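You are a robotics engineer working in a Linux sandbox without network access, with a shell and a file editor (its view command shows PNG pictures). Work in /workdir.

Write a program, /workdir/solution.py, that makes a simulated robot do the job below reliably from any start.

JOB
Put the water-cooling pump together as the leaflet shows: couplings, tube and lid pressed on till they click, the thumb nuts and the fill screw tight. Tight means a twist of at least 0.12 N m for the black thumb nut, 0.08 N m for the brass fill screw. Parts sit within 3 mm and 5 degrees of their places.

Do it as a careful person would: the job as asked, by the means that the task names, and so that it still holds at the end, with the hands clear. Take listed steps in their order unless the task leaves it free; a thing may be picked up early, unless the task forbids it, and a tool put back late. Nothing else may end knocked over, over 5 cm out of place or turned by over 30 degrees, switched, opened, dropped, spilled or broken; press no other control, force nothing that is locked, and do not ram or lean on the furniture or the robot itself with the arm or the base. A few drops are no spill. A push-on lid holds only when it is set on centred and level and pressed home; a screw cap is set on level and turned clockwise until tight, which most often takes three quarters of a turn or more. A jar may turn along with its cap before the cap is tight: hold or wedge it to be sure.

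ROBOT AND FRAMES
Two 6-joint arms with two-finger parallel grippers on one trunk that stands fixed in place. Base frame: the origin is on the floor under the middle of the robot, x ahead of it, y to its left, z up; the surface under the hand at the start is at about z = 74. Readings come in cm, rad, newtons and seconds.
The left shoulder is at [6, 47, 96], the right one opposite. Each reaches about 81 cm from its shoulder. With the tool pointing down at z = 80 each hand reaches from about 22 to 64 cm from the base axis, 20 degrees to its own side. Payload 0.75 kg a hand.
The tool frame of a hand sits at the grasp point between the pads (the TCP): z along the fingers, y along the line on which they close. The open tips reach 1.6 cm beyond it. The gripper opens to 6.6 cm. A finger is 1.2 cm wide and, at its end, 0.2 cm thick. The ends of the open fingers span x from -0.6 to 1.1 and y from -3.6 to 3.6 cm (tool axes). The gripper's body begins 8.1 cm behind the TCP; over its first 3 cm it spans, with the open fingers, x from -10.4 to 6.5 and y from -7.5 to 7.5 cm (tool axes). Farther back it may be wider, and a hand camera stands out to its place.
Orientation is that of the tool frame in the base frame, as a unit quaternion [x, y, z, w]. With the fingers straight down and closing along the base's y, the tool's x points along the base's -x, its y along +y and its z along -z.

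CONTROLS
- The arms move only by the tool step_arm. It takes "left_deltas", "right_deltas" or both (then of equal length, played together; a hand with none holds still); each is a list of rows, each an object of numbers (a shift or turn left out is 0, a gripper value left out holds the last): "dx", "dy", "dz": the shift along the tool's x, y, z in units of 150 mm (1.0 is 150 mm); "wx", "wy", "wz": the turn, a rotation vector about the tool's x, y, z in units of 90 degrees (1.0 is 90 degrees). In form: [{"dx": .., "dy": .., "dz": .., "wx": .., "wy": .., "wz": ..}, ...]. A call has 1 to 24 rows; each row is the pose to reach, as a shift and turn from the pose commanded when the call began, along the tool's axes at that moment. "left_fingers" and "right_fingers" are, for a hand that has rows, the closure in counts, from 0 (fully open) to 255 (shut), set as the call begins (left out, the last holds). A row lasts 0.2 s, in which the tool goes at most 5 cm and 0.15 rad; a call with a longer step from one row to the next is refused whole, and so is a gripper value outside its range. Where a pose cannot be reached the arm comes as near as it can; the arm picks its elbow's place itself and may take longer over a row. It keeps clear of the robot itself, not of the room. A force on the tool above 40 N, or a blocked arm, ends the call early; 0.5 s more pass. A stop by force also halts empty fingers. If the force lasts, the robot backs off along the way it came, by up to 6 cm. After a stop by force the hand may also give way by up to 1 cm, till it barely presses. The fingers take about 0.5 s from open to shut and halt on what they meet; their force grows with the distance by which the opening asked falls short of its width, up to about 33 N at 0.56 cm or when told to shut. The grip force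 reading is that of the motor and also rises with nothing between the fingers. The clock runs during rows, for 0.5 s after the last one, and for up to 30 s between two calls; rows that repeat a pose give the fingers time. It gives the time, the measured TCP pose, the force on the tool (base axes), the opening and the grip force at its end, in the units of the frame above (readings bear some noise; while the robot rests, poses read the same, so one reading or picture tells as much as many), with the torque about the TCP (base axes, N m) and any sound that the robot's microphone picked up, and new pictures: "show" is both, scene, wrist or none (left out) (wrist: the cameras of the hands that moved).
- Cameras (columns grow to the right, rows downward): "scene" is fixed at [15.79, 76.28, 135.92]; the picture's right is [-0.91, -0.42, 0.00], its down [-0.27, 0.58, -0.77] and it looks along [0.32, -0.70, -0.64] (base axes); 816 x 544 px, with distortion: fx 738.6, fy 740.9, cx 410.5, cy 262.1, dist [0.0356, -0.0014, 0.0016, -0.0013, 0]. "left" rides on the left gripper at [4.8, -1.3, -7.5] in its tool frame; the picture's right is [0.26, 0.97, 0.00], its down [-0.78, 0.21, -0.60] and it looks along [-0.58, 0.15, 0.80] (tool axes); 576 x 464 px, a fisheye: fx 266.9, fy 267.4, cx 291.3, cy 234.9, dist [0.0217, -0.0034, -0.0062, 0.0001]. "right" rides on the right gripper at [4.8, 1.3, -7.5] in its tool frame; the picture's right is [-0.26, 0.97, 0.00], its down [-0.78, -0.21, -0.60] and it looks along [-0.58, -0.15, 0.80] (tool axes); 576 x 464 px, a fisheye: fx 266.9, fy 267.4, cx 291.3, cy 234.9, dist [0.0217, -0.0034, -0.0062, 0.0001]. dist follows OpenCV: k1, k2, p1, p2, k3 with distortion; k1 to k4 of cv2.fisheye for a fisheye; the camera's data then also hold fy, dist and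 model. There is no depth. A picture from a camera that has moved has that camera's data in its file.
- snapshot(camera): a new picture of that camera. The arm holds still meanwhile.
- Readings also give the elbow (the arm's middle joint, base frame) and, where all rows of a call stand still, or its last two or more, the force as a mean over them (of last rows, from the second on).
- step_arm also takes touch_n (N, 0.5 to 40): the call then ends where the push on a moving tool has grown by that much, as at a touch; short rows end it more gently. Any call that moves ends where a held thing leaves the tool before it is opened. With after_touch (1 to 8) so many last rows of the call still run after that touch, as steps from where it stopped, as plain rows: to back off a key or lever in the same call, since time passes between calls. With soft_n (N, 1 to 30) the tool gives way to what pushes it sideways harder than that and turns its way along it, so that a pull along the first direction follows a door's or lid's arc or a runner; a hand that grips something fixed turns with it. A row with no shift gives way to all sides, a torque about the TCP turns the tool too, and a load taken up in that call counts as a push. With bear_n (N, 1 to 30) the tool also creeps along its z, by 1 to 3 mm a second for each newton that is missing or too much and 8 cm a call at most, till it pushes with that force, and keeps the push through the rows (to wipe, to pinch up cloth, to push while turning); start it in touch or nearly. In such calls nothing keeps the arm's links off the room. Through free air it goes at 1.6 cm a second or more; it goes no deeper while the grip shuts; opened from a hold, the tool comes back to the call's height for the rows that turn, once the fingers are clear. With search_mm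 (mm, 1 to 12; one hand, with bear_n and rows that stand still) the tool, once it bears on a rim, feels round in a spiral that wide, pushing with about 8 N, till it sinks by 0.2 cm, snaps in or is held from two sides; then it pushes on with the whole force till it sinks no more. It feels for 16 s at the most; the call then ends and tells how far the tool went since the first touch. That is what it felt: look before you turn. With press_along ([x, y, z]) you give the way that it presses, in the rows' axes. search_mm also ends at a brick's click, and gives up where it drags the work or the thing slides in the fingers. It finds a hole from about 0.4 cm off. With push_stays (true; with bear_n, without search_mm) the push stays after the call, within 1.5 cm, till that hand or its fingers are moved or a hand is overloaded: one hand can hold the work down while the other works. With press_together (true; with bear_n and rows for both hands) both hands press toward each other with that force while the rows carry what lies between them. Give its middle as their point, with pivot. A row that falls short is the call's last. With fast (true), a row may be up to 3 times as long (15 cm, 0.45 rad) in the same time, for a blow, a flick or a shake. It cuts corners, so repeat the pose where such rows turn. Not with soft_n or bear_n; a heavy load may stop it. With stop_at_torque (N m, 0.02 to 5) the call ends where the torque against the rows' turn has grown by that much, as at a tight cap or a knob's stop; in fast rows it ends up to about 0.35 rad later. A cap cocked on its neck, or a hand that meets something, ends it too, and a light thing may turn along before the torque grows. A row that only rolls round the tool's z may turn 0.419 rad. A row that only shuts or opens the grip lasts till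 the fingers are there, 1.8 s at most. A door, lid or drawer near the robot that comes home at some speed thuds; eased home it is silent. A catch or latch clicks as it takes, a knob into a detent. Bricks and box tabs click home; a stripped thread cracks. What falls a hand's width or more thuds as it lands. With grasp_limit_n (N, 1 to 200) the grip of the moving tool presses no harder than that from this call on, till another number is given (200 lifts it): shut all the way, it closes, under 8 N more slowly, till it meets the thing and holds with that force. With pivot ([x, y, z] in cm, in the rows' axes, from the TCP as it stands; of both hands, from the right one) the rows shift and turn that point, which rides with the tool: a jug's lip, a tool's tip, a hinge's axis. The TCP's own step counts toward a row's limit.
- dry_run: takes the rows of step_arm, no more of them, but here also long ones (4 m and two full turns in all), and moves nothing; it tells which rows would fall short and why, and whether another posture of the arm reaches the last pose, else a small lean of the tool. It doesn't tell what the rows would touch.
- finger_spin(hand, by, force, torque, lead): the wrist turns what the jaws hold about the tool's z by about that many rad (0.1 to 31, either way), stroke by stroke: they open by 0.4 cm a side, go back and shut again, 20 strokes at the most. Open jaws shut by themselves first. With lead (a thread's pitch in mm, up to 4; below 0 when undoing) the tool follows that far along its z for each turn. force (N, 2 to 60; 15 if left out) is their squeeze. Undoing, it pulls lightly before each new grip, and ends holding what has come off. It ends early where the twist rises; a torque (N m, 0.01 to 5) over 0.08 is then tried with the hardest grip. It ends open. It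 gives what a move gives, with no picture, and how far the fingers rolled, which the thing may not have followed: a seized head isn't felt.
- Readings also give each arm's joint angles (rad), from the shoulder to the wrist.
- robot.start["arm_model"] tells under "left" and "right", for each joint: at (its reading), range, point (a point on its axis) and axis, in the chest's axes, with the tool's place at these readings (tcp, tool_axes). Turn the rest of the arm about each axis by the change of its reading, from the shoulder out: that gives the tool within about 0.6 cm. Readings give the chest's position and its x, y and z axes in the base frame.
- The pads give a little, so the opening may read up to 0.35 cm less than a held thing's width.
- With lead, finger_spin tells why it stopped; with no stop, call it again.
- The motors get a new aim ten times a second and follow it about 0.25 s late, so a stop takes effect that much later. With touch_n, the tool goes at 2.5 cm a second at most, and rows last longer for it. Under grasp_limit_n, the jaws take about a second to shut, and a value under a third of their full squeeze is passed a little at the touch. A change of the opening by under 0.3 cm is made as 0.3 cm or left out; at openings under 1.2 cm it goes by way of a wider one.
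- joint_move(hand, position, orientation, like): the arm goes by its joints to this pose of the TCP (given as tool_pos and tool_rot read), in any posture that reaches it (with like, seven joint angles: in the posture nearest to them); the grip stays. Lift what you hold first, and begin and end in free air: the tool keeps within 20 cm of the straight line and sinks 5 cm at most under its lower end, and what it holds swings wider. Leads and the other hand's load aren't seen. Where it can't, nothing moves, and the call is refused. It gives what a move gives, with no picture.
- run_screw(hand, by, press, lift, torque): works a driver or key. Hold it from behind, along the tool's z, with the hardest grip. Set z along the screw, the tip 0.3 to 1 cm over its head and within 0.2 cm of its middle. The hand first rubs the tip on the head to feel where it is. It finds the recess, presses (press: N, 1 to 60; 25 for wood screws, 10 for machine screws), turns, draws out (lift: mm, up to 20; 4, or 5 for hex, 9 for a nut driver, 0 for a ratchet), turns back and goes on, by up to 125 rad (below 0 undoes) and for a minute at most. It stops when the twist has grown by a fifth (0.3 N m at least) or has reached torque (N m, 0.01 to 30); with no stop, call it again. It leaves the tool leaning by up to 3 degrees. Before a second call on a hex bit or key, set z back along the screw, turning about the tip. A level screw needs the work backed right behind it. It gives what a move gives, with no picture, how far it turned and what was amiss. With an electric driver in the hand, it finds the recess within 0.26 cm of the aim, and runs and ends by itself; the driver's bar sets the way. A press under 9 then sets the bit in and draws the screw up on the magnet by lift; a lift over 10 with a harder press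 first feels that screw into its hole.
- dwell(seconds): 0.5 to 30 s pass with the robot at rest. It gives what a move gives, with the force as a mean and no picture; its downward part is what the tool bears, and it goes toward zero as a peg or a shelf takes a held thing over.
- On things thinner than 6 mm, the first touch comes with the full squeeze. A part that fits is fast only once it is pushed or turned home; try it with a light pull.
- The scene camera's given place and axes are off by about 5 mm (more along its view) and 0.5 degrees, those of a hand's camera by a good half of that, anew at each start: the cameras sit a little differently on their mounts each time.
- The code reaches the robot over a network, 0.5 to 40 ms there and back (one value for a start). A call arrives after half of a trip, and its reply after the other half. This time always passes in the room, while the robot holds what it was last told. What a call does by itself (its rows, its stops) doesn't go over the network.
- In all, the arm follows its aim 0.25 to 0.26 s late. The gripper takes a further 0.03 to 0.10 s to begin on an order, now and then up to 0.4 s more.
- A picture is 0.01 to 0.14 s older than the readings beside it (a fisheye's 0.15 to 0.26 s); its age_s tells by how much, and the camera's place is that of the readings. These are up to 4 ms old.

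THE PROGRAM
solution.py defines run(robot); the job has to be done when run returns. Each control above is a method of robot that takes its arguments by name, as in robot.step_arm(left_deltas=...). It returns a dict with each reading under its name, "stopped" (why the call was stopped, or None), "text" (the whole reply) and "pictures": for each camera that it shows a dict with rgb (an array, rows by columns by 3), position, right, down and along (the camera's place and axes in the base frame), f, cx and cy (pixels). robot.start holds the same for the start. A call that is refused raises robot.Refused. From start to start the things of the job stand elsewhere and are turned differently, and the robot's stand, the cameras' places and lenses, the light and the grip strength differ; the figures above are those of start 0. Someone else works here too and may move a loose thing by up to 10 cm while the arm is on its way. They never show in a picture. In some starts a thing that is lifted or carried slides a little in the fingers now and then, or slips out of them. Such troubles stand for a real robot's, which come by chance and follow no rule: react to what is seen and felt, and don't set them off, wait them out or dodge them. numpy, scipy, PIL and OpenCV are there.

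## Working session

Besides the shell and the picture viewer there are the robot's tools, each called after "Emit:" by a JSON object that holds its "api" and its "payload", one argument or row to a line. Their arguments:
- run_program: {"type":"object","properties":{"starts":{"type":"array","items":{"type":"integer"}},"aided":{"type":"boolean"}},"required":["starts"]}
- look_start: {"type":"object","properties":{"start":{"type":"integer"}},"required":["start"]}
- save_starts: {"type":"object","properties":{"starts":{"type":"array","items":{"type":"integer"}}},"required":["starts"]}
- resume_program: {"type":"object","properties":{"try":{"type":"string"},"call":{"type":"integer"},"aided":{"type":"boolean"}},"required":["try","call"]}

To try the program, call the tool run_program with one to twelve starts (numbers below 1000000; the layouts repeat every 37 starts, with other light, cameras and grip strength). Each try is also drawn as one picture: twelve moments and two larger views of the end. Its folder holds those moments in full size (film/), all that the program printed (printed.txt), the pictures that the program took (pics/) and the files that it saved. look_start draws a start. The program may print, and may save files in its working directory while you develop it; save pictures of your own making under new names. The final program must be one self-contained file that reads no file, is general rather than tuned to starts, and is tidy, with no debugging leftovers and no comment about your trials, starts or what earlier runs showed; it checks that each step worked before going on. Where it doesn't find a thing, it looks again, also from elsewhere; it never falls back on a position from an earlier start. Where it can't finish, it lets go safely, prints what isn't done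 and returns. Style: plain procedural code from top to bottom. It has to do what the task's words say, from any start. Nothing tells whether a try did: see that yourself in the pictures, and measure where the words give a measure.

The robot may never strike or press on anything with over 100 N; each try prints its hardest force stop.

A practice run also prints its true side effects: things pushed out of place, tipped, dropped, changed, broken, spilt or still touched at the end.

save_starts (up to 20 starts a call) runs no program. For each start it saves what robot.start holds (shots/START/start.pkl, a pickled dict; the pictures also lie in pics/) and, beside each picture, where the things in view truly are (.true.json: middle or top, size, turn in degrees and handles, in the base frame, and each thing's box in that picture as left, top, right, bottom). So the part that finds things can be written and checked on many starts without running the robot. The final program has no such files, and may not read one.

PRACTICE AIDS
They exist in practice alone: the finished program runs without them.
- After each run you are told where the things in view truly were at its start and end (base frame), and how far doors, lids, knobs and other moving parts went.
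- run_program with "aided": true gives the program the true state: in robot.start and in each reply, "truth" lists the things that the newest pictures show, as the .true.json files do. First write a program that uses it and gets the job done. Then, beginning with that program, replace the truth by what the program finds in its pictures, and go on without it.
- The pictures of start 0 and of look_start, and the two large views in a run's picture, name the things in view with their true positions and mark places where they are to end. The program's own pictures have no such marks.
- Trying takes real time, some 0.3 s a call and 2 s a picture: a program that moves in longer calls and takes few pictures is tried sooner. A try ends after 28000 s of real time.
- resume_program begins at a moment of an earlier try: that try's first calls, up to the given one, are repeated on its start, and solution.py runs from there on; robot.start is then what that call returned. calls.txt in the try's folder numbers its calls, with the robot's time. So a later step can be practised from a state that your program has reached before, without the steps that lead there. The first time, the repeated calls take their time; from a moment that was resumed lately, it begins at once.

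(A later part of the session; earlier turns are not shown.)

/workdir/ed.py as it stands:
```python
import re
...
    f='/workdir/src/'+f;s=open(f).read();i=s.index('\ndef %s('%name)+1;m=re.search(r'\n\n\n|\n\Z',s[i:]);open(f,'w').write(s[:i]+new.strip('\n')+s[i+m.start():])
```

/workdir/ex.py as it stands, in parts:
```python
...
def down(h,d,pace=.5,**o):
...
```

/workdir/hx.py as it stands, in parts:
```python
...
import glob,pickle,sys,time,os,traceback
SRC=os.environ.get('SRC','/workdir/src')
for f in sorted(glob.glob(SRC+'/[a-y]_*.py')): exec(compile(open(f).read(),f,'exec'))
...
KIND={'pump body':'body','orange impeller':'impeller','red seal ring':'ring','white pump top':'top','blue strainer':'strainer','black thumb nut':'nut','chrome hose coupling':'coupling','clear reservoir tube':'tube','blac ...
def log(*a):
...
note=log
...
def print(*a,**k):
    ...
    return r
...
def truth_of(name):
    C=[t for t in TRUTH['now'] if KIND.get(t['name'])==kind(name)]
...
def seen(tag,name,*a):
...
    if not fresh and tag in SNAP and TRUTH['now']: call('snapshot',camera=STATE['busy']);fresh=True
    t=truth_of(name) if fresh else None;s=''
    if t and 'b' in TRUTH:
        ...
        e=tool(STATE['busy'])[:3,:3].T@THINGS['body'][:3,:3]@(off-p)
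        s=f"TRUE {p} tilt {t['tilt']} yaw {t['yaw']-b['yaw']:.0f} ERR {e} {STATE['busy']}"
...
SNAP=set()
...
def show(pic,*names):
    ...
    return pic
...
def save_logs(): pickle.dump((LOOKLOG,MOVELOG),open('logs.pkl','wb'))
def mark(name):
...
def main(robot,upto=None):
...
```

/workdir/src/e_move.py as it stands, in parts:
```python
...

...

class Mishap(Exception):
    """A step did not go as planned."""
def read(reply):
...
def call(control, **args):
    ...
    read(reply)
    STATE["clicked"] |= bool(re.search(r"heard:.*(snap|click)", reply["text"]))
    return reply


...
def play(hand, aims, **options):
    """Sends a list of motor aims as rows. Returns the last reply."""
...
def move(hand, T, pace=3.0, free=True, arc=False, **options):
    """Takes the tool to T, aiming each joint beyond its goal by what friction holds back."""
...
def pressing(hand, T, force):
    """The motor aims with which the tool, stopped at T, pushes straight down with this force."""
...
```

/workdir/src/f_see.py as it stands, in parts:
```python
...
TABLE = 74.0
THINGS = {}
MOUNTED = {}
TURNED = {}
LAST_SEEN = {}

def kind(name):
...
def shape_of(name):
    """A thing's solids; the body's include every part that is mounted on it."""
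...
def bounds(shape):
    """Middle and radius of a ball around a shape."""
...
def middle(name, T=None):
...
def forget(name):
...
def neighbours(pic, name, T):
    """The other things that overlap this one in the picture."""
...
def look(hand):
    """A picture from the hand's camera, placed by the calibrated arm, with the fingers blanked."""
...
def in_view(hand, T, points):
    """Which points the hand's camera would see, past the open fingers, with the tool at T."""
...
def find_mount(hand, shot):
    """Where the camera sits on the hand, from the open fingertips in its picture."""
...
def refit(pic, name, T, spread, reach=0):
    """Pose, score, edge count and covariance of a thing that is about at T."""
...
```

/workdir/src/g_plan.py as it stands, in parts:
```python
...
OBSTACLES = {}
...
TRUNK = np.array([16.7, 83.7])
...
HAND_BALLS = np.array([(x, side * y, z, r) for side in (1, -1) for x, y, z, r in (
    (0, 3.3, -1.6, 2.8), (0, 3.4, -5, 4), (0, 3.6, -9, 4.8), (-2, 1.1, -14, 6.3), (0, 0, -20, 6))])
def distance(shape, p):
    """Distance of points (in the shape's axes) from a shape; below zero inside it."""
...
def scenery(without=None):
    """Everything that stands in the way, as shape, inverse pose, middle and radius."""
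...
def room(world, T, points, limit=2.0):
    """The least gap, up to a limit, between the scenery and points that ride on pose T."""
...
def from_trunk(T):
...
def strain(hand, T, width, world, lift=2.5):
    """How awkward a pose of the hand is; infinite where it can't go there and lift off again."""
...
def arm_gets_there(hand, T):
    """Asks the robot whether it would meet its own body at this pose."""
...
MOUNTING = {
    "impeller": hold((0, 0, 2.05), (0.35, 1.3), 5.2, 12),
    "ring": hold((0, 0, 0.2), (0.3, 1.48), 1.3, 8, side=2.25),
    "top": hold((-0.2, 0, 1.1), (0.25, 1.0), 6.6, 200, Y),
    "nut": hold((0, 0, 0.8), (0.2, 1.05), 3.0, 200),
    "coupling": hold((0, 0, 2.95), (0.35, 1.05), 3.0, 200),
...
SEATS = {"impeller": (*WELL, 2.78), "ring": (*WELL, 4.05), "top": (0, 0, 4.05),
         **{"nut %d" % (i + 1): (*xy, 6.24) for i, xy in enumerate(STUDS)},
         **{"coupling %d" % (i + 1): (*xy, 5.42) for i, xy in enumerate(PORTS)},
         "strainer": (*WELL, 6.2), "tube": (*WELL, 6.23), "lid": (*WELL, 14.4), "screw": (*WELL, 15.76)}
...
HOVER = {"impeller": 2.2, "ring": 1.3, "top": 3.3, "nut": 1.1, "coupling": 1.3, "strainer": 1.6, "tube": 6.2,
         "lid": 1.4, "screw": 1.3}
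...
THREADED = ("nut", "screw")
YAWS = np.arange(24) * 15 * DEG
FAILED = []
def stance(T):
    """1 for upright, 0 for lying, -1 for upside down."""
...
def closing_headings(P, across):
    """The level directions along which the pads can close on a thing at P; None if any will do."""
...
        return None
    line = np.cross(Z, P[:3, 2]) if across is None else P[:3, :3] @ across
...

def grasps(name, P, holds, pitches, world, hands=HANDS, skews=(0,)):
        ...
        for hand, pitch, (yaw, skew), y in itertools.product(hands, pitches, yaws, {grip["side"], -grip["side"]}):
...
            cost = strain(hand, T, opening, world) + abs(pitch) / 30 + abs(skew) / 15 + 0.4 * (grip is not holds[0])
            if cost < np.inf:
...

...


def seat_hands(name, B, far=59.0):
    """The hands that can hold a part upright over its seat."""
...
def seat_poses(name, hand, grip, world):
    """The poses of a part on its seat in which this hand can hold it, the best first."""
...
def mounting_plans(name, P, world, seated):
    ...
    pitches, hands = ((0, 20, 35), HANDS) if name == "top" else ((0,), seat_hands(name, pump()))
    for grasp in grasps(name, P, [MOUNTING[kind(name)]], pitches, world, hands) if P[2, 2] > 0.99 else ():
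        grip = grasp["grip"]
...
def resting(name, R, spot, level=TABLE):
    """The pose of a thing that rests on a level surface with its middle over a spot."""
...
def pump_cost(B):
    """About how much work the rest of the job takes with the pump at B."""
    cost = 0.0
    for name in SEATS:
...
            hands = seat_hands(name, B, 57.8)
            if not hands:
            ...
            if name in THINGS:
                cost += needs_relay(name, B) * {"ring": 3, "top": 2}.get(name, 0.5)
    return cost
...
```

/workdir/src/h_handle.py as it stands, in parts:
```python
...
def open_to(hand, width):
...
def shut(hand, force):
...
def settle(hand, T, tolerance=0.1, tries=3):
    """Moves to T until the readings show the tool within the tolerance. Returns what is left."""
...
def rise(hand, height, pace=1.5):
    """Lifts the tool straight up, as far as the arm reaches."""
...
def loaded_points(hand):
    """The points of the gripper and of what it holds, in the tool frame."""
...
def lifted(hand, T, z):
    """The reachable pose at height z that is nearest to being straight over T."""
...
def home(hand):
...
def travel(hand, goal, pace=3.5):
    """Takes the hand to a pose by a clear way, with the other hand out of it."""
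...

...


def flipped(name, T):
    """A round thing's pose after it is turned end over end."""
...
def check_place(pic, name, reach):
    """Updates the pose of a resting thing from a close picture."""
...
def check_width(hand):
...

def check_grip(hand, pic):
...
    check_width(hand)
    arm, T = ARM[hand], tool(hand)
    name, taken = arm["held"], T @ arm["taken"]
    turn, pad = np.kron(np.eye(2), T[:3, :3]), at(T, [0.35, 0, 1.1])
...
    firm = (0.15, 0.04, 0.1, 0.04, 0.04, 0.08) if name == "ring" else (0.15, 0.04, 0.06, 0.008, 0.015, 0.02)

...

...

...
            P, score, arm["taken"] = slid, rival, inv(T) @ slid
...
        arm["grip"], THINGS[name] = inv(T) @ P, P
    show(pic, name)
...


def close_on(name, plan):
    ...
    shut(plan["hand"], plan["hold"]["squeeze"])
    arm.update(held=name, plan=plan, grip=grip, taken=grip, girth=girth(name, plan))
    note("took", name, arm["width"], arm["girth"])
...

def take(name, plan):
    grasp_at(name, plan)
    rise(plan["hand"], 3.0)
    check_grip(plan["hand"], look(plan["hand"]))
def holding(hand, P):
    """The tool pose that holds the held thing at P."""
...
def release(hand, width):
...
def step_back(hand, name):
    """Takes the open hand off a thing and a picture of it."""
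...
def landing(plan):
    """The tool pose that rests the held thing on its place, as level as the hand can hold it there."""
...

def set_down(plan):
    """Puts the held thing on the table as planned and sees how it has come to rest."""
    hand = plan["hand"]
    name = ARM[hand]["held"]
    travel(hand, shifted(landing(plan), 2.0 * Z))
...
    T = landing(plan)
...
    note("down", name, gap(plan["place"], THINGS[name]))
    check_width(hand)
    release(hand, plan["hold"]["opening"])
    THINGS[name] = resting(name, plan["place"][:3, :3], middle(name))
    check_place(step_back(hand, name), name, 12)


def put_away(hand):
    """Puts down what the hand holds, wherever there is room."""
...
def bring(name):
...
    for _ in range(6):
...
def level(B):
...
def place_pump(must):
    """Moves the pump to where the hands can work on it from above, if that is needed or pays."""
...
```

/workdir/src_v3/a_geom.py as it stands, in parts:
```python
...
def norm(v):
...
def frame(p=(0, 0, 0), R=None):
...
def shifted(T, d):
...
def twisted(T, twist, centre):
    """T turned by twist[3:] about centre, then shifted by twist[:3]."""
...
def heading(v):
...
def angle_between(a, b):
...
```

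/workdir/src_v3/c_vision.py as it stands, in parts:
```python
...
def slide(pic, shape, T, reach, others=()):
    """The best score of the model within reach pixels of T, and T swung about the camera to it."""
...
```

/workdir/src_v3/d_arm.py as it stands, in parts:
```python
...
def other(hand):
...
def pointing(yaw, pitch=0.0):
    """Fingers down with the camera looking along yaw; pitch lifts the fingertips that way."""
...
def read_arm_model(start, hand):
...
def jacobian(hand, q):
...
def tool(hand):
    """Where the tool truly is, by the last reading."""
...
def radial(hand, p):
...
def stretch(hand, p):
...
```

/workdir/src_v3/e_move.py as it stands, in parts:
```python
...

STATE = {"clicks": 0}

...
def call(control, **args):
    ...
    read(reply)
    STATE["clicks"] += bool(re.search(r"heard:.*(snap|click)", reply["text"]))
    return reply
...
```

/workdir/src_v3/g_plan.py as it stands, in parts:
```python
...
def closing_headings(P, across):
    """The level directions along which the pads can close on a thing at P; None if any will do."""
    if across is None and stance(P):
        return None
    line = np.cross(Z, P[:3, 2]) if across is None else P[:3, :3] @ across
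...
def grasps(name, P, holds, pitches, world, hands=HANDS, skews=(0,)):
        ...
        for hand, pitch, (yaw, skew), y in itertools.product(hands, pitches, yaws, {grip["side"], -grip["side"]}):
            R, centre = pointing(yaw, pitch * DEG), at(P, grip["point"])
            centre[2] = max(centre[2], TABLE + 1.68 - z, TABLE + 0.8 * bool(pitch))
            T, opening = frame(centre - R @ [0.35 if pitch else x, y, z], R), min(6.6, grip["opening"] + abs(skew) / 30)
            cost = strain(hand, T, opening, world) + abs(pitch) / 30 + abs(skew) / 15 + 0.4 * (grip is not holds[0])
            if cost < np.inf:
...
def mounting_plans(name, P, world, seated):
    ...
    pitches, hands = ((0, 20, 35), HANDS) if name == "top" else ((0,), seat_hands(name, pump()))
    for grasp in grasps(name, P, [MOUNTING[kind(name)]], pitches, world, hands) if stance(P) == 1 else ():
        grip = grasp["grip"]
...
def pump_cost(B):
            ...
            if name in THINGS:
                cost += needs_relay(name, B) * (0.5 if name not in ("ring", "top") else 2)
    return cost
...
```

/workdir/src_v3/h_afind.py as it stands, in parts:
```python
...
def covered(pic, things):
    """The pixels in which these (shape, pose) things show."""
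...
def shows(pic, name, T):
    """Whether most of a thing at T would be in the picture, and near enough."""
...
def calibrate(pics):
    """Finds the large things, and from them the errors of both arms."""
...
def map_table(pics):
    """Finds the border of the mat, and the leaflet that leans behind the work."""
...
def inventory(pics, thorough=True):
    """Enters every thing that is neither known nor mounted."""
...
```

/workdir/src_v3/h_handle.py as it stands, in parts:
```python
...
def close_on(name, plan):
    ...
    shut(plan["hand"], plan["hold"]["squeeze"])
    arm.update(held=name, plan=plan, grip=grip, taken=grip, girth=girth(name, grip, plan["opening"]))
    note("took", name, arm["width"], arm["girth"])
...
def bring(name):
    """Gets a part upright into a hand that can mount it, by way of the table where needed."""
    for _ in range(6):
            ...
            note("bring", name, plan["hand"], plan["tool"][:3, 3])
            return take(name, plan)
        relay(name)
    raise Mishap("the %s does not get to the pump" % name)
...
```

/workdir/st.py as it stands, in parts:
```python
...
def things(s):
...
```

```bash
cd /workdir && cp -r src src_v3 && python - <<'EOF'
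import re
def sub(f,a,b):
    s=open(f).read();assert s.count(a)==1,(f,a,s.count(a));open(f,'w').write(s.replace(a,b))
def swap(f,name,new):
    s=open(f).read();m=re.search(r'^def %s\(.*?(?=^\S|\Z)'%name,s.replace('\ndef %s('%name,'\ndef %s('%name,1),re.S|re.M)
    i=s.index('def %s('%name);m=re.search(r'\n\n\n|\n\Z',s[i:]);open(f,'w').write(s[:i]+new.strip('\n')+s[i+m.start():])
open('ed.py','w').write('''import re
def sub(f,a,b):
    f='/workdir/src/'+f;s=open(f).read();assert s.count(a)==1,(f,a,s.count(a));open(f,'w').write(s.replace(a,b))
def swap(f,name,new):
    f='/workdir/src/'+f;s=open(f).read();i=s.index('\\ndef %s('%name)+1;m=re.search(r'\\n\\n\\n|\\n\\Z',s[i:]);open(f,'w').write(s[:i]+new.strip('\\n')+s[i+m.start():])
''')
EOF
python - <<'EOF'
import sys;sys.path.insert(0,'/workdir')
from ed import *
swap('h_handle.py','check_grip','''
def check_grip(hand, pic):
    """Updates the pose of the held thing, as it was taken or as it has slid since. False if it isn't made out."""
    check_width(hand)
    arm, T = ARM[hand], tool(hand)
    name, taken = arm["held"], T @ arm["taken"]
    turn, pad = np.kron(np.eye(2), T[:3, :3]), at(T, [0.35, 0, 1.1])
    shape, near, enough = shape_of(name), neighbours(pic, name, taken), CONVINCING[kind(name)]
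    firm = (0.15, 0.04, 0.1, 0.04, 0.04, 0.08) if name == "ring" else (0.15, 0.04, 0.06, 0.008, 0.015, 0.02)

    def fitted(start, anchor, spread):
        return fit(pic, shape, start, (anchor, pad, turn @ np.diag(spread) ** 2 @ turn.T), near, (8, 4, 2))[:2]

    def sought(starts, swing):
        spread = (0.6, 0.04, 0.6, firm[3], swing, firm[5])
        return max((fitted(slide(pic, shape, S, 24, near)[1], S, spread) for S in starts), key=lambda f: f[1])

    P, score = fitted(THINGS[name], taken, firm)
    if score < enough + 0.1:
        slid, rival = sought([shifted(taken, -drop * Z) for drop in np.arange(0, bounds(shape)[1], 0.6)], firm[4])
        swung = sought([twisted(taken, np.r_[0, 0, 0, angle * T[:3, 1]], pad) for angle in SWINGS], 0.3)
        if swung[1] > rival + 0.1 and norm(gap(taken, swung[0])[3:]) > 0.15:
            slid, rival = swung
        note("rival", score, rival, gap(arm["taken"], inv(T) @ slid))
        if rival > max(score + 0.15, enough - 0.08):
            P, score, arm["taken"] = slid, rival, inv(T) @ slid
    note("grip", name, score, gap(arm["plan"]["grip"], inv(T) @ P), arm["width"])
    if score > enough - 0.2:
        arm["grip"], THINGS[name] = inv(T) @ P, P
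    show(pic, name)
    return score > enough - 0.2
''')
sub('h_handle.py','''def flipped(name, T):''','''SWINGS = (0.25, -0.25, 0.55, -0.55, 0.9, -0.9)


def flipped(name, T):''')
sub('h_handle.py','girth=girth(name, grip, plan["opening"]))','girth=girth(name, plan))')
swap('g_plan.py','girth','''
def girth(name, plan):
    """The opening at which the pads meet a thing that is grasped as planned."""
    widths = np.arange(plan["opening"], 0, -0.05)
    pads = np.stack(np.meshgrid((0, 0.2, 0.35, 0.5, 0.7), widths / 2, (0.6, 1.0, 1.3, 1.55)), -1).reshape(-1, 3)
    touch = distance(SHAPES[kind(name)], at(inv(plan["grip"]), pads)).reshape(len(widths), -1).min(1) < 0
    return widths[touch.argmax()] if touch.any() else 0.4
''')
sub('g_plan.py','''            R, centre = pointing(yaw, pitch * DEG), at(P, grip["point"])
            centre[2] = max(centre[2], TABLE + 1.68 - z, TABLE + 0.8 * bool(pitch))
            T, opening = frame(centre - R @ [0.35 if pitch else x, y, z], R), min(6.6, grip["opening"] + abs(skew) / 30)
''','''            R, opening = pointing(yaw, pitch * DEG), min(6.6, grip["opening"] + abs(skew) / 30)
            pad = [0.35 + 0.35 * np.sign(pitch * grip["side"]) if pitch else x, y, z]
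            T = frame(at(P, grip["point"]) - R @ pad, R)
            T[2, 3] += max(0, TABLE + 0.08 - at(T, TIP_CORNERS)[:, 2].min())
''')
sub('g_plan.py','''HAND_BALLS =''','''TIP_CORNERS = [(-0.13, 0, 1.6), (0.835, 0, 1.6)]
HAND_BALLS =''')
sub('g_plan.py','''    if across is None and stance(P):
''','''    if across is None and abs(P[2, 2]) > 0.99:
''')
sub('g_plan.py','''world, hands) if stance(P) == 1 else ():''','''world, hands) if P[2, 2] > 0.99 else ():''')
sub('g_plan.py','''(0.5 if name not in ("ring", "top") else 2)''','''{"ring": 3, "top": 2}.get(name, 0.5)''')
swap('h_handle.py','set_down','''
def set_down(plan):
    """Puts the held thing on the table as planned and sees how it has come to rest."""
    hand = plan["hand"]
    name = ARM[hand]["held"]
    travel(hand, shifted(landing(plan), 2.0 * Z))
    margin = -0.1 if check_grip(hand, look(hand)) else 0.5
    T = landing(plan)
    settle(hand, shifted(T, (0.6 + margin) * Z), 0.3, 2)
    move(hand, shifted(tool(hand), (T[2, 3] + margin - tool(hand)[2, 3]) * Z), 0.5)
    note("down", name, gap(plan["place"], THINGS[name]))
    check_width(hand)
    release(hand, plan["hold"]["opening"])
    THINGS[name] = resting(name, plan["place"][:3, :3], middle(name))
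    check_place(step_back(hand, name), name, 12)
''')
EOF
cat > src/i_job.py <<'EOF'

# ---------------------------------------------------------------- mounting

# Heights over the seat: where a part is lined up, where it is lowered to, and what shows that it went in.
DESCENT = {"impeller": (0.7, 0.12, 0.5), "ring": (1.1, 1.1, 9), "top": (3.15, 1.9, 2.4), "nut": (1.0, 0.2, 9),
           "coupling": (1.15, 0.6, 0.66), "strainer": (1.4, 0.1, 0.6), "tube": (1.35, 0.2, 0.6), "lid": (1.2, 0.45, 0.7),
           "screw": (1.1, 0.45, 9)}
PRESSED = ("coupling", "tube", "lid")
# The angle through which a thread runs, its length, and the torque at which its part is tight.
THREADS = {"nut": (38.0, 0.46, 0.125), "screw": (30.4, 0.74, 0.1)}
TURNED = {}
ROLL = 2.83
NUDGES = [(0, 0), (0, 0), (0.12, 0), (-0.12, 0), (0, 0.12), (0, -0.12), (0.22, 0), (-0.22, 0)]


def check_pump(pic, reach):
    """Updates the pump's pose from a picture. False if it isn't where it was."""
    B = level(THINGS["body"])
    T, score, count, _ = refit(pic, "body", B, (0.4, 0.06, 0.003, 0.03), reach)
    note("pump", score, count, gap(THINGS["body"], T))
    if score > 0.55 and count > 25:
        THINGS["body"] = T
    return score > 0.55 and count > 25


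def follow_pump(pic, reach):
    if not (check_pump(pic, reach) or check_pump(pic, 40)):
        forget("body")
        raise Mishap("the pump is not where it was")


def offset(name):
    """How far a part is from its seat, in the pump's axes."""
    return at(inv(THINGS["body"]), THINGS[name][:3, 3]) - SEATS[name]


def give_up(name, hand, reason):
    """Takes the held part off the pump and puts it on the table, to start afresh."""
    rise(hand, HOVER[kind(name)] + 1.2 - offset(name)[2], 1.0)
    put_away(hand)
    raise Mishap(reason % name)


def check_hold(name, hand, pic):
    """Makes sure that the part is still held so that it can be mounted."""
    seen_well = check_grip(hand, pic)
    planned, grip = ARM[hand]["plan"]["grip"], ARM[hand]["grip"]
    askew = angle_between(planned[:3, 2], grip[:3, 2]) > (4 if kind(name) in THREADED else 8) * DEG
    if askew or norm(gap(planned, grip)[:3]) > 1.2 or not seen_well:
        give_up(name, hand, "the %s has slid in the fingers")


def approach(name, hand):
    """Brings the held part over its seat. Returns the pose on the pump that it is to get."""
    poses = seat_poses(name, hand, ARM[hand]["grip"], scenery(name))
    pose = next((p["pose"] for p in poses[:8] if arm_gets_there(hand, holding(hand, p["pose"]))), None)
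    if pose is None:
        give_up(name, hand, "the hand can't take the %s to its seat")
    local, clear = inv(THINGS["body"]) @ pose, (HOVER[kind(name)] + 1.2) * Z
    over, found = shifted(holding(hand, pose), clear), []
    views = [lifted(hand, over, over[2, 3] + (3.5 if name == "tube" else 0.5))]
    if name == "top":
        beside = [shifted(over, y * over[:3, 1]) for y in (7, -7)]
        views = sorted((T for T in beside if strain(hand, T, 6.6, scenery(name), 0) < np.inf),
                       key=lambda T: norm(gap(tool(hand), T)[:3]))
    for T in views:
        travel(hand, over if T is None else T)
        pic = look(hand)
        check_hold(name, hand, pic)
        follow_pump(pic, 14)
        found.append(THINGS["body"])
    if len(found) > 1:
        THINGS["body"] = twisted(found[0], gap(*found) / 2, found[0][:3, 3])
    over = shifted(holding(hand, THINGS["body"] @ local), clear)
    if norm(gap(tool(hand), over)[:2]) > 0.6:
        travel(hand, over)
    return local


def over_seat(hand, local, height, nudge):
    return shifted(holding(hand, THINGS["body"] @ local), height * Z + tool(hand)[:3, :2] @ nudge)


def line_up(name, hand, local, height, nudge, tolerance=0.07):
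    """Holds the part at this height over its seat, centred by what the camera shows."""
    for _ in range(4):
        settle(hand, over_seat(hand, local, height, nudge), tolerance)
        pic = look(hand)
        check_hold(name, hand, pic)
        if name != "top":
            check_pump(pic, 0)
        miss = norm((over_seat(hand, local, height, nudge) @ ARM[hand]["grip"] - THINGS[name])[:2, 3])
        seen("lined", name)
        if miss < tolerance:
            break
    show(pic, name, "body")
    if miss > 0.6:
        give_up(name, hand, "the %s can't be lined up")


def sink(name, hand, height):
    """Lowers the held part to a height over its seat. Returns the height that it gets to."""
    move(hand, shifted(tool(hand), (height - offset(name)[2]) * Z), 0.5)
    check_width(hand)
    seen("sunk", name)
    return offset(name)[2]


def press_home(hand, T, entered):
    """Pushes ever harder until there is a click, while the wrist keeps the tool over its final pose T."""
    arm = ARM[hand]
    for force in np.arange(1, 34, 1.5):
        here = shifted(tool(hand), -0.06 * Z)
        aim, miss = pressing(hand, here, force), gap(here, T)
        if miss[2] > 0.7 or force > 6 and -miss[2] > entered:
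            break
        steer = np.linalg.solve(jacobian(hand, arm["q"] + arm["zero"])[:2, 3:5], miss[:2])
        aim[3:5] += steer + np.clip(steer / 0.002, -1, 1) * FRICTION[3:5]
        play(hand, [aim] * 2)
        note("  push", force, T[:3, :3].T @ gap(T, tool(hand))[:3], arm["force"])
        if STATE["clicked"] or norm(arm["force"]) > 34:
            break
    play(hand, [arm["q"] - SAG] * 2)
    return STATE["clicked"]


def roll(hand, by, rate, **options):
    """Rolls the wrist by this angle. Returns how far it got, and whether a torque stopped it."""
    arm = ARM[hand]
    start, count = arm["q"][5], min(24, int(abs(by) / rate) + 1)
    rows = [{"wz": float(by * (k + 1) / count / (90 * DEG))} for k in range(count)]
    stopped = call("step_arm", **{hand + "_deltas": rows}, **options)["stopped"]
    arm["aim"] = arm["q"].copy() if stopped else arm["aim"] + by * np.eye(6)[5]
    return arm["q"][5] - start, "torque" in (stopped or "")


def thread_takes(name, hand):
    """Gives the part its first stroke, and tries with a light pull whether the thread holds it."""
    turned = roll(hand, ROLL - ARM[hand]["aim"][5], 0.3, stop_at_torque=0.08)[0]
    check_width(hand)
    before = tool(hand)
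    move(hand, shifted(before, 0.5 * Z), 0.5)
    seen("pulled", name, gap(before, tool(hand))[:3], ARM[hand]["force"])
    if tool(hand)[2, 3] - before[2, 3] > 0.3:
        return False
    TURNED[name] = turned
    move(hand, before, 0.5)
    return True


def insert(name, hand, local, nudge):
    """One try at setting the held part into its seat. True if it went in."""
    part = kind(name)
    start, depth, entered = DESCENT[part]
    if offset(name)[2] > HOVER[part] > start + 1:
        line_up(name, hand, local, HOVER[part], (0, 0), 0.25)
    line_up(name, hand, local, start, nudge)
    reached = sink(name, hand, depth) if depth < start else start
    if part in PRESSED:
        done = STATE["clicked"] or press_home(hand, over_seat(hand, local, 0, nudge), entered)
        seen("clicked", name, done)
    elif part in THREADED:
        done = thread_takes(name, hand)
    else:
        done = reached < entered and (part != "top" or sink(name, hand, -0.4) < 0.35)
    if not done:
        rise(hand, start + 0.4 - offset(name)[2], 0.5)
    return done


def centre_ring(hand):
    """Nudges the ring to the middle from two sides, so that it drops over the collar."""
    rise(hand, 1.5, 0.7)
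    open_to(hand, 6.2)
    for angle in (45 * DEG, 135 * DEG):
        B, world = THINGS["body"], scenery()
        turns = [pointing(heading(B[:3, 0]) + angle + half) for half in (0, np.pi)]
        T = min((frame(at(B, SEATS["ring"]) - R @ [0.35, 0, 1.66], R) for R in turns),
                key=lambda T: strain(hand, shifted(T, Z), 6.2, world) + 0.5 * norm(gap(tool(hand), T)[3:]))
        travel(hand, shifted(T, 1.8 * Z))
        follow_pump(look(hand), 6)
        T = THINGS["body"] @ inv(B) @ T
        settle(hand, shifted(T, 0.6 * Z), 0.12)
        move(hand, shifted(tool(hand), (T[2, 3] - tool(hand)[2, 3]) * Z), 0.5)
        open_to(hand, 4.9)
        seen("squeezed", "ring", gap(T, tool(hand))[:3], ARM[hand]["width"])
        open_to(hand, 6.2)
        rise(hand, 1.8)


def sits(pic, name):
    """Whether the picture shows the part on its seat. If not, it counts as lost."""
    MOUNTED.pop(name, None)
    follow_pump(pic, 6)
    P = THINGS["body"] @ frame(SEATS[name])
    score = refit(pic, name, P, (0.08, 0.04, 0.015, 0.01))[1]
    THINGS[name], rival, _, _ = refit(pic, name, P, (0.3, 0.25, 0.1, 0.02), 8)
    seen("left", name, score, rival, THINGS[name][:3, 2])
    show(pic, name, "body")
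    forget(name)
    if score > max(CONVINCING[kind(name)] - 0.15, rival - 0.15):
        MOUNTED[name] = np.array(SEATS[name], float)
    return name in MOUNTED


def mount(name, hand):
    part, STATE["clicked"] = kind(name), False
    local = approach(name, hand)
    try:
        if not any(insert(name, hand, local, nudge) for nudge in NUDGES):
            give_up(name, hand, "the %s does not go in")
    except Mishap:
        if not (part in PRESSED and STATE["clicked"] or name in TURNED):
            raise
    release(hand, {"ring": 0.9, "impeller": 4.4}.get(part, MOUNTING[part]["opening"]))
    THINGS[name] = THINGS["body"] @ local
    seen("released", name)
    if name == "ring":
        centre_ring(hand)
    if part in PRESSED + THREADED:
        MOUNTED[name] = np.array(SEATS[name], float)
        del THINGS[name]
        if part in PRESSED:
            rise(hand, 1.5, 0.7)
    elif not sits(step_back(hand, name), name):
        raise Mishap("the %s does not sit right" % name)


def regrip(name, hand, pad):
    """Shuts the fingers afresh on a part that its thread holds. False if they miss it."""
    grip, R = MOUNTING[kind(name)], pointing(heading(-tool(hand)[:3, 0]))
    follow_pump(look(hand), 6)
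    settle(hand, frame(at(THINGS["body"], MOUNTED[name] + grip["point"]) - R @ [pad, 0, grip["pad"][1]], R), 0.12)
    shut(hand, 200)
    return abs(ARM[hand]["width"] - 2 * SHAPES[kind(name)][-1]["r"]) < 0.4


def screw_down(name):
    """Turns a part that its thread holds, in long strokes while it runs freely, then in short ones until tight."""
    (angle, length, torque), grip = THREADS[kind(name)], MOUNTING[kind(name)]
    point = at(THINGS["body"], MOUNTED[name] + grip["point"])
    hand = min(seat_hands(name, THINGS["body"]) or HANDS, key=lambda h: norm(tool(h)[:3, 3] - point))
    arm, met, stops, tight = ARM[hand], False, 0, 0
    if norm(tool(hand)[:3, 3] - point) > 2:
        travel(hand, frame(point + 4 * Z, pointing(radial(hand, point))))
        open_to(hand, grip["opening"])
        follow_pump(look(hand), 14)
    for _ in range(30):
        left = angle - TURNED[name]
        MOUNTED[name] = SEATS[name] + length * max(0, left) / angle * Z
        free = left > 0.7 and not met
        by = min(left - 0.3, 2 * ROLL) if free else 0.55
        if arm["aim"][5] + by > ROLL:
            roll(hand, -ROLL - arm["aim"][5], 0.41)
        if regrip(name, hand, 0.05 if free else 0.22):
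            turned, stopped = roll(hand, by, 0.4 if free else 0.125, stop_at_torque=torque if met else 0.05)
            TURNED[name] += turned
            tight, stops = tight + (met and stopped), stops + stopped if met or stopped else 0
            met = stopped
            seen("stroke", name, TURNED[name] / 2 / np.pi, turned, stopped, arm["width"])
        release(hand, grip["opening"])
        if tight >= 2 and stops >= 3 or stops >= 6:
            MOUNTED[name] = np.array(SEATS[name], float)
            del TURNED[name]
            return rise(hand, 2.0, 1.0)
    raise Mishap("the %s does not get tight" % name)


# ---------------------------------------------------------------- the job

def survey_poses():
    return [(hand, frame((x, side * y, z), pointing(side * yaw * DEG, pitch * DEG)))
            for hand, side in zip(HANDS, (1, -1)) for x, y, z, yaw, pitch in SURVEY]


def wake(start):
    for hand in HANDS:
        read_arm_model(start, hand)
    read(start)
    for hand in HANDS:
        arm = ARM[hand]
        arm["aim"] = arm["q"] - SAG
        arm["mount"] = arm["seen mount"] = find_mount(hand, start["pictures"][hand])[1]


def survey():
    """Looks the table over with both hands, learns their errors and finds the things."""
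    pics = []
    for hand, T in survey_poses():
        if STATE.get("busy") != hand:
            move(other(hand), home(other(hand)), 3.5, arc=True)
            STATE["busy"] = hand
        move(hand, T, 3.5, arc=True)
        pics.append(look(hand))
    calibrate(pics)
    map_table(pics)
    inventory(pics)


def search(name):
    """Looks for a thing, first around where it was last seen, then everywhere."""
    busy, pics = STATE["busy"], []
    centre = LAST_SEEN[name][:3, 3] * [1, 1, 0] + TABLE * Z if name in LAST_SEEN else np.array([40, 0, TABLE])
    points = centre + np.array([r * way(yaw) for r in (3, 7, 11) for yaw in YAWS])
    views = sorted(survey_poses(), key=lambda v: -(in_view(*v, points) / np.linalg.norm(points - v[1][:3, 3], axis=1)).sum())
    yaws = radial(busy, centre) + np.array([0, -70, 70]) * DEG
    views[:0] = [(busy, frame(centre - 3 * way(yaw), pointing(yaw))) for yaw in yaws]
    floor = TABLE + 13 + 7 * (name == "body" and "strainer" in MOUNTED)
    rise(busy, floor - tool(busy)[2, 3])
    for count, (hand, T) in enumerate(views, 1):
        held, poses = ARM[hand]["held"], (lifted(hand, T, floor + up) for up in (0, 4, 8, 12))
        T = next((U for U in poses if U is not None and from_trunk(U) > 0.5
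                  and room(scenery(held), U, loaded_points(hand)) > 1.5), None)
        if T is not None:
            travel(hand, T)
            if not held and ARM[hand]["width"] < 6.4:
                open_to(hand, 6.6)
            pics.append(look(hand))
            pics[-1]["free"][covered(pics[-1], [(shape_of(held), THINGS[held])] if held else [])] = 0
        if count in (3, 7, 13, len(views)):
            inventory(pics, count > 3)
            if name in THINGS:
                return
    raise Mishap("the %s is nowhere to be seen" % name)


def recover():
    """Brings the hands to rest, clear of the work, after a mishap."""
    hand = STATE["busy"]
    arm = ARM[hand]
    play(hand, [arm["q"] - SAG] * 5)
    name = arm["held"]
    if name and arm["width"] < 0.15:
        forget(name)
    elif name == "body" or name and "body" in THINGS and norm(offset(name) / [0.4, 0.4, DESCENT[kind(name)][0] - 0.4]) < 1:
        release(hand, arm["plan"]["opening"])
    elif name:
        arm["girth"] = arm["width"]
    elif arm["width"] < 2.4:
        open_to(hand, arm["width"] + 1.2)
    rise(hand, 3)


def review(name):
    """Looks whether the loose parts that this one will cover are still on their seats."""
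    for part in {"top": ("impeller", "ring"), "tube": ("strainer",)}.get(name, ()):
        seat = at(THINGS["body"], SEATS[part])
        hand = min(HANDS, key=lambda h: stretch(h, seat))
        yaw = radial(hand, seat)
        travel(hand, lifted(hand, frame(seat - 2 * way(yaw), pointing(yaw)), seat[2] + 4.5 + 5 * (part == "strainer")))
        open_to(hand, 6.6)
        if not sits(look(hand), part):
            raise Mishap("the %s has left its seat" % part)


def install(name, again):
    """One attempt at a step of the leaflet."""
    if "body" not in THINGS:
        search("body")
    for hand in HANDS:
        if ARM[hand]["held"]:
            put_away(hand)
    if again:
        review(name)
    if name not in THINGS and name not in MOUNTED:
        search(name)
    if not STATE.get("placed") or pump_cost(THINGS["body"]) == np.inf:
        place_pump(False)
        STATE["placed"] = True
    if name not in MOUNTED:
        mount(name, bring(name))
    if name in TURNED:
        screw_down(name)


def undone():
    return [name for name in SEATS if name not in MOUNTED or name in TURNED]


def assemble():
    attempts = dict.fromkeys(SEATS, 0)
    while undone() and attempts[undone()[0]] < 8:
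        name = undone()[0]
        mark(name)
        attempts[name] += 1
        try:
            install(name, attempts[name] > 1)
        except Mishap as mishap:
            print("%s: %s" % (name, mishap))
            with contextlib.suppress(Mishap):
                recover()


def run(robot):
    STATE["robot"] = robot
    wake(robot.start)
    survey()
    assemble()
    finish()


def finish():
    for hand in HANDS:
        with contextlib.suppress(Mishap):
            if ARM[hand]["held"]:
                put_away(hand)
    with contextlib.suppress(Mishap):
        travel(STATE["busy"], home(STATE["busy"]))
    print("Not done: " + ", ".join(undone()) if undone() else "The pump is assembled.")
EOF
python - <<'EOF'
import sys;sys.path.insert(0,'/workdir')
from ed import *
sub('e_move.py','STATE = {"clicks": 0}','STATE = {"clicked": False}')
sub('e_move.py','STATE["clicks"] += bool(','STATE["clicked"] |= bool(')
sub('h_handle.py','''    """Gets a part upright into a hand that can mount it, by way of the table where needed."""''','''    """Gets a part upright into a hand that can mount it, by way of the table where needed. Returns that hand."""''')
sub('h_handle.py','''            return take(name, plan)
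''','''            take(name, plan)
            return plan["hand"]
''')
sub('g_plan.py','''    for name in SEATS:
        if name not in MOUNTED:
            hands = seat_hands(name, B, 57.8)''','''    for name in SEATS:
        if name not in MOUNTED or name in TURNED:
            hands = seat_hands(name, B, 57.8)''')
sub('f_see.py','''MOUNTED = {}
''','''MOUNTED = {}
TURNED = {}
''')
sub('i_job.py','''TURNED = {}
''','')
s=open('hx.py').read()
s=s.replace("def state(): return (ARM,THINGS,MOUNTED,LAST_SEEN,OBSTACLES,FAILED,N,TRUTH)","def state(): return (ARM,THINGS,MOUNTED,LAST_SEEN,OBSTACLES,FAILED,N,TRUTH,TURNED)")
s=s.replace("""def truth_of(name):
    C=[t for t in TRUTH['now'] if KIND.get(t['name'])==kind(name)]
    return min(C,key=lambda t:norm(np.array(t['centre'])-middle(name))) if C and name in THINGS else None""","""def pose_of(name): return THINGS[name] if name in THINGS else THINGS['body']@frame(MOUNTED[name])
def truth_of(name):
    C=[t for t in TRUTH['now'] if KIND.get(t['name'])==kind(name)]
    return min(C,key=lambda t:norm(np.array(t['centre'])-middle(name,pose_of(name)))) if C else None""")
s=s.replace("    fresh=LAST['r'].get('pictures')\n","    fresh=LAST['r'].get('pictures');off=at(inv(THINGS['body']),pose_of(name)[:3,3])-SEATS[name]\n")
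s=s.replace("(offset(name)-p)","(off-p)").replace("log(tag,name,offset(name),*a,s)","log(tag,name,off,*a,s)")
open('hx.py','w').write(s)
EOF
grep -n "STATE\[\"clicks\"\]" -r src; python -c "import hx"
```

```text
(no output)
```

```bash
cd /workdir && grep -h -E "sunk (lid|tube|impeller|strainer|screw)|pressed|clicked (lid|tube)" runs/041_start4/log.txt runs/041_start5/log.txt runs/041_start27/log.txt runs/040_start7/log.txt | cut -c1-150; grep -h "sunk impeller" runs/041*/log.txt | cut -c1-100
cat > solution.py <<'EOF'
import sys; sys.path.insert(0,'/workdir')
import hx
def run(robot):
    hx.SNAP.update(('sunk','stroke','clicked','released','squeezed'))
    todo=['impeller','ring','top','coupling 1','coupling 2','nut 1']
    hx.undone=lambda:[n for n in todo if n not in hx.MOUNTED or n in hx.TURNED]
    ins=hx.insert
    a=hx.np.random.RandomState(int(robot.start['left_tool_pos'][0]*100)).rand()*6.28
    hx.insert=lambda n,h,l,nudge: ins(n,h,l,(.33*hx.np.cos(a),.33*hx.np.sin(a)) if n=='ring' else nudge)
    hx.main(robot)
EOF
```

```text
 139 sunk impeller [0.01 0.07 0.1 ] TRUE [-0.08  0.1   0.02] tilt 1 yaw 38 ERR [-0.1  -0.02 -0.08] left
 749 pressed 9 [-1.7 -3.3 14.7] True
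 828 pressed 21 [ 2.3  5.2 23.1] True
 859 sunk strainer [ 0.1  -0.    0.15] TRUE [ 0.1  -0.03  0.1 ] tilt 1 yaw 183 ERR [-0.01  0.03 -0.05] right
 924 sunk tube [ 0.02 -0.02  0.21] TRUE [ 0.   -0.03  0.07] tilt 1 yaw -25 ERR [-0.02  0.01 -0.14] right
 928 pressed 15 [ 1.9  4.7 21.7] True
 930 clicked tube [-0.02 -0.    0.07] [0.01 0.03 0.07] TRUE [ 0.   -0.03 -0.03] tilt 0 yaw -25 ERR [ 0.01  0.03 -0.1 ] right
 966 sunk lid [ 0.03 -0.1   0.29] TRUE [ 0.   -0.13  0.2 ] tilt 0 yaw 63 ERR [-0.03  0.03 -0.09] right
 968 pressed 9 [-0.7 -2.2 11.1] True
 970 clicked lid [ 0.03 -0.01  0.05] [ 0.08 -0.    0.05] TRUE [ 0.   -0.03  0.  ] tilt 0 yaw 63 ERR [-0.03  0.02 -0.05] right
1039 sunk screw [-0.05  0.04  0.78] TRUE [ 0.   -0.03  0.74] tilt 0 yaw -8 ERR [ 0.08  0.03 -0.04] right
  88 sunk impeller [ 0.02 -0.07  0.15] TRUE [ 0.05 -0.05  0.12] tilt 0 yaw 275 ERR [ 0.04 -0.01 -0.03] left
 800 pressed 15 [-1.2  3.2 18. ] True
 912 pressed 18 [ 4.  -2.8 24. ] True
 957 sunk strainer [-0.04 -0.05  0.26] TRUE [ 0.   -0.12  0.2 ] tilt 1 yaw 17 ERR [ 0.03  0.07 -0.06] left
1049 sunk tube [-0.02  0.06  0.16] TRUE [-0.09 -0.07  0.07] tilt 1 yaw 286 ERR [-0.09  0.11 -0.09] left
1053 pressed 15 [-1.2  0.1 15.6] True
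1055 clicked tube [ 0.01  0.08 -0.  ] [-0.02 -0.05 -0.  ] TRUE [-0.04  0.02 -0.03] tilt 0 yaw 286 ERR [-0.06  0.05 -0.03] left
1108 sunk lid [0.   0.23 0.81] TRUE [0.06 0.19 0.7 ] tilt 1 yaw 275 ERR [ 0.05  0.06 -0.11] left
1109 pressed 6 [-1.5  1.7 17.4] True
1111 clicked lid [-0.01  0.07  0.09] [-0.06  0.13  0.09] TRUE [ 0.05 -0.03  0.  ] tilt 0 yaw 275 ERR [ 0.03  0.12 -0.09] left
1174 sunk screw [-0.01  0.04  0.84] TRUE [0.01 0.11 0.74] tilt 0 yaw 146 ERR [-0.06 -0.04 -0.11] left
 142 sunk impeller [ 0.05 -0.01  0.1 ] TRUE [ 0.08 -0.05 -0.08] tilt 5 yaw -50 ERR [ 0.04  0.04 -0.18] left
 774 pressed 12 [-0.3  2.1 20.7] True
 868 pressed 21 [-1.4 -2.8 24.5] True
 907 sunk strainer [-0.1   0.12  0.55] TRUE [-0.11  0.07  0.9 ] tilt 1 yaw 43 ERR [-0.02  0.04  0.35] right
1079 sunk tube [ 0.04 -0.03  0.2 ] TRUE [ 0.03 -0.07  0.07] tilt 1 yaw 221 ERR [-0.01  0.04 -0.13] right
1083 pressed 15 [ 1.5  3.9 19.2] True
1085 clicked tube [0.02 0.01 0.06] [0.01 0.03 0.06] TRUE [ 0.03 -0.07 -0.03] tilt 0 yaw 221 ERR [ 0.    0.08 -0.09] right
 872 pressed 15 [ 2.2 -2.3 14.1] True
 939 pressed 12 [-5.3  3.7 15.7] True
 978 sunk strainer [ 0.01 -0.07  0.1 ] TRUE [-0.01 -0.12  0.  ] tilt 0 yaw 9 ERR [-0.01  0.05 -0.1 ] left
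1062 sunk tube [0.1  0.05 0.04] TRUE [-0.02 -0.02  0.07] tilt 0 yaw -134 ERR [-0.12  0.08  0.03] left
1067 pressed 18 [-0.1  1.  19.2] True
1129 sunk lid [0.07 0.01 0.37] TRUE [ 0.09 -0.1   0.2 ] tilt 0 yaw -129 ERR [ 0.06  0.1  -0.17] left
1134 pressed 18 [ 0.1  0.5 22.6] True
1205 sunk screw [-0.08 -0.06  0.8 ] TRUE [-0.01 -0.12  0.74] tilt 0 yaw 23 ERR [ 0.04  0.08 -0.06] left
  71 sunk impeller [-0.03 -0.    0.24] TRUE [-0.1   0.03  0.02] tilt 4 yaw 23 ERR [-0.05 -0.05 -0.22
 128 sunk impeller [-0.   -0.03  0.13] TRUE [-0.   -0.05  0.02] tilt 1 yaw -1 ERR [-0.    0.02 -0.11
  89 sunk impeller [-0.01  0.02  0.23] TRUE [-0.    0.04  0.12] tilt 1 yaw -65 ERR [ 0.01 -0.02 -0.1
 138 sunk impeller [-0.03  0.01  0.38] TRUE [0.1  0.   0.22] tilt 3 yaw -52 ERR [ 0.13 -0.01 -0.16] 
  91 sunk impeller [ 0.   -0.06  0.23] TRUE [ 0.03 -0.07  0.12] tilt 0 yaw 63 ERR [ 0.02  0.02 -0.11
 142 sunk impeller [ 0.05 -0.01  0.1 ] TRUE [ 0.08 -0.05 -0.08] tilt 5 yaw -50 ERR [ 0.04  0.04 -0.1
 109 sunk impeller [-0.05  0.06  0.08] TRUE [ 0.05 -0.01  0.02] tilt 0 yaw 41 ERR [ 0.12  0.04 -0.06
 139 sunk impeller [0.01 0.07 0.1 ] TRUE [-0.08  0.1   0.02] tilt 1 yaw 38 ERR [-0.1  -0.02 -0.08] l
  88 sunk impeller [ 0.02 -0.07  0.15] TRUE [ 0.05 -0.05  0.12] tilt 0 yaw 275 ERR [ 0.04 -0.01 -0.0
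  85 sunk impeller [-0.06 -0.03  0.13] TRUE [ 0.   -0.14  0.12] tilt 0 yaw 117 ERR [ 0.05  0.12 -0.0
  67 sunk impeller [-0.03  0.03  0.06] TRUE [-0.   -0.01  0.02] tilt 1 yaw -91 ERR [ 0.02  0.05 -0.0
```

```bash
cd /workdir && grep -E "left (impeller|ring|top|strainer)" runs/041*/log.txt | sed 's/runs.041_//; s/log.txt://' | cut -c1-170
```

```text
start1/  77 left impeller [-0.01 -0.04  0.08] 0.95 0.96 [-0.01 -0.01  1.  ] TRUE [0.   0.03 0.02] tilt 0 yaw 23 ERR [ 0.03 -0.06 -0.06] left
start1/ 103 left ring [-0.08  0.04  0.07] 0.93 0.95 [-0.01 -0.    1.  ] TRUE [-0.1   0.03 -0.05] tilt 0 yaw 283 ERR [-0.02  0.   -0.12] left
start10/ 134 left impeller [ 0.   -0.02  0.01] 0.97 0.97 [0.   0.01 1.  ] TRUE [-0.   -0.05  0.02] tilt 0 yaw -2 ERR [-0.01  0.02  0.01] left
start10/ 164 left ring [ 0.01  0.01 -0.02] 0.97 0.94 [-0.02 -0.02  1.  ] TRUE [ 0.03  0.05 -0.05] tilt 0 yaw -67 ERR [ 0.03 -0.03 -0.03] left
start10/ 196 left top [ 0.05  0.04 -0.09] 0.72 0.72 [-0.01  0.01  1.  ] TRUE [ 0.1  -0.03 -0.05] tilt 0 yaw 0 ERR [0.04 0.07 0.04] left
start11/  95 left impeller [-0.02 -0.05  0.02] 0.94 0.97 [ 0.01 -0.    1.  ] TRUE [ 0.   -0.06  0.02] tilt 0 yaw -66 ERR [ 0.02  0.02 -0.  ] left
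start11/ 132 left ring [ 0.03 -0.03 -0.08] 0.84 0.89 [-0.01 -0.1   1.  ] TRUE [ 0.   -0.06 -0.05] tilt 0 yaw -50 ERR [-0.04  0.02  0.03] left
start11/ 173 left top [ 0.08 -0.03  0.  ] 0.8 0.82 [0. 0. 1.] TRUE [ 0.    0.   -0.05] tilt 0 yaw 0 ERR [-0.08 -0.03 -0.05] left
start12/ 144 left impeller [-0.01  0.    0.04] 0.96 0.97 [-0.01  0.01  1.  ] TRUE [ 0.01 -0.04  0.02] tilt 0 yaw -52 ERR [ 0.02  0.04 -0.02] left
start12/ 176 left ring [-0.   -0.02  0.04] 0.9 0.92 [-0.01 -0.02  1.  ] TRUE [ 0.01 -0.04 -0.05] tilt 0 yaw -90 ERR [ 0.02  0.02 -0.1 ] left
start12/ 219 left top [ 0.11 -0.04  0.  ] 0.77 0.76 [-0.  0.  1.] TRUE [ 0.05 -0.09 -0.05] tilt 0 yaw -1 ERR [-0.06  0.05 -0.05] left
start2/  97 left impeller [ 0.06 -0.03  0.03] 0.91 0.92 [0.01 0.   1.  ] TRUE [0.05 0.02 0.02] tilt 0 yaw 63 ERR [ 0.01 -0.06 -0.01] left
start2/ 132 left ring [-0.04  0.07  0.21] 0.73 0.96 [ 0.05 -0.07  1.  ] TRUE [-0.02  0.14 -0.05] tilt 4 yaw 297 ERR [ 0.05 -0.06 -0.26] left
start27/ 149 left impeller [-0.04  0.02 -0.01] 0.97 0.98 [-0.01 -0.    1.  ] TRUE [-0.06 -0.07  0.02] tilt 0 yaw -48 ERR [-0.02  0.09  0.03] left
start27/ 173 left ring [0.04 0.05 0.02] 0.9 0.96 [ 0.   -0.01  1.  ] TRUE [-0.    0.01 -0.05] tilt 0 yaw -73 ERR [-0.05  0.04 -0.07] left
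start27/ 220 left top [-0.18 -0.08  0.23] 0.73 0.79 [ 0.02 -0.01  1.  ] TRUE [ 0.    0.   -0.05] tilt 0 yaw 0 ERR [ 0.17 -0.08 -0.28] left
start27/ 914 left strainer [-0.14  0.04  0.05] 0.91 0.89 [ 0.03 -0.05  1.  ] TRUE [0.1 0.  0. ] tilt 0 yaw 39 ERR [ 0.24  0.06 -0.05] right
start3/ 115 left impeller [ 0.06  0.02 -0.03] 0.97 0.94 [-0.   -0.03  1.  ] TRUE [ 0.05 -0.01  0.02] tilt 0 yaw 41 ERR [-0.    0.03  0.05] right
start4/ 146 left impeller [-0.03  0.12  0.01] 0.94 0.95 [-0.03 -0.02  1.  ] TRUE [-0.08  0.1   0.02] tilt 0 yaw 38 ERR [-0.05  0.02  0.01] left
start4/ 176 left ring [ 0.01  0.01 -0.02] 0.98 0.98 [0.01 0.   1.  ] TRUE [-0.    0.04 -0.05] tilt 0 yaw -75 ERR [-0.01 -0.03 -0.03] left
start4/ 242 left top [ 0.05  0.03 -0.01] 0.74 0.78 [-0.01 -0.    1.  ] TRUE [ 0.    0.   -0.05] tilt 0 yaw 0 ERR [-0.05  0.03 -0.04] left
start4/ 866 left strainer [-0.17 -0.01 -0.03] 0.91 0.91 [-0.   -0.05  1.  ] TRUE [ 0.1  -0.03  0.  ] tilt 0 yaw 183 ERR [0.25 0.1  0.03] right
start5/  94 left impeller [ 0.03 -0.02  0.01] 0.92 0.92 [0.01 0.01 1.  ] TRUE [-0.04 -0.01  0.02] tilt 0 yaw 275 ERR [-0.07 -0.02  0.01] left
start5/ 134 left ring [ 0.01 -0.02  0.02] 0.91 0.92 [-0.   -0.01  1.  ] TRUE [-0.04 -0.01 -0.05] tilt 0 yaw 294 ERR [-0.04 -0.01 -0.07] left
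start5/ 182 left top [-0.03  0.08  0.02] 0.83 0.83 [-0.    0.01  1.  ] TRUE [ 0.    0.   -0.05] tilt 0 yaw 0 ERR [-0.03 -0.08 -0.07] left
start5/ 964 left strainer [-0.18 -0.05  0.04] 0.94 0.91 [-0.02 -0.03  1.  ] TRUE [ 0.05 -0.03  0.  ] tilt 0 yaw 17 ERR [ 0.23  0.01 -0.04] left
start6/  91 left impeller [-0.08 -0.06  0.01] 0.97 0.97 [ 0.01 -0.02  1.  ] TRUE [ 0.   -0.14  0.02] tilt 0 yaw 117 ERR [0.08 0.09 0.01] left
start6/ 116 left ring [ 0.02 -0.   -0.09] 0.78 0.86 [ 0.13 -0.05  0.99] TRUE [ 0.   -0.14 -0.05] tilt 0 yaw -75 ERR [-0.03  0.13  0.04] left
start6/ 149 left top [ 0.14 -0.05 -0.04] 0.77 0.77 [0. 0. 1.] TRUE [ 0.07 -0.12 -0.05] tilt 0 yaw 0 ERR [-0.07  0.07 -0.01] left
start9/  73 left impeller [-0.05  0.12  0.01] 0.92 0.94 [-0.04 -0.01  1.  ] TRUE [-0.   -0.01  0.02] tilt 0 yaw -91 ERR [0.01 0.13 0.01] left
start9/ 102 left ring [0.   0.04 0.01] 0.93 0.91 [-0.02  0.    1.  ] TRUE [-0.   -0.01 -0.05] tilt 0 yaw -76 ERR [-0.01  0.05 -0.06] left
start9/ 138 left top [ 0.15  0.03 -0.01] 0.74 0.74 [-0.  0.  1.] TRUE [-0.    0.   -0.05] tilt 0 yaw 0 ERR [-0.15  0.03 -0.04] left
```

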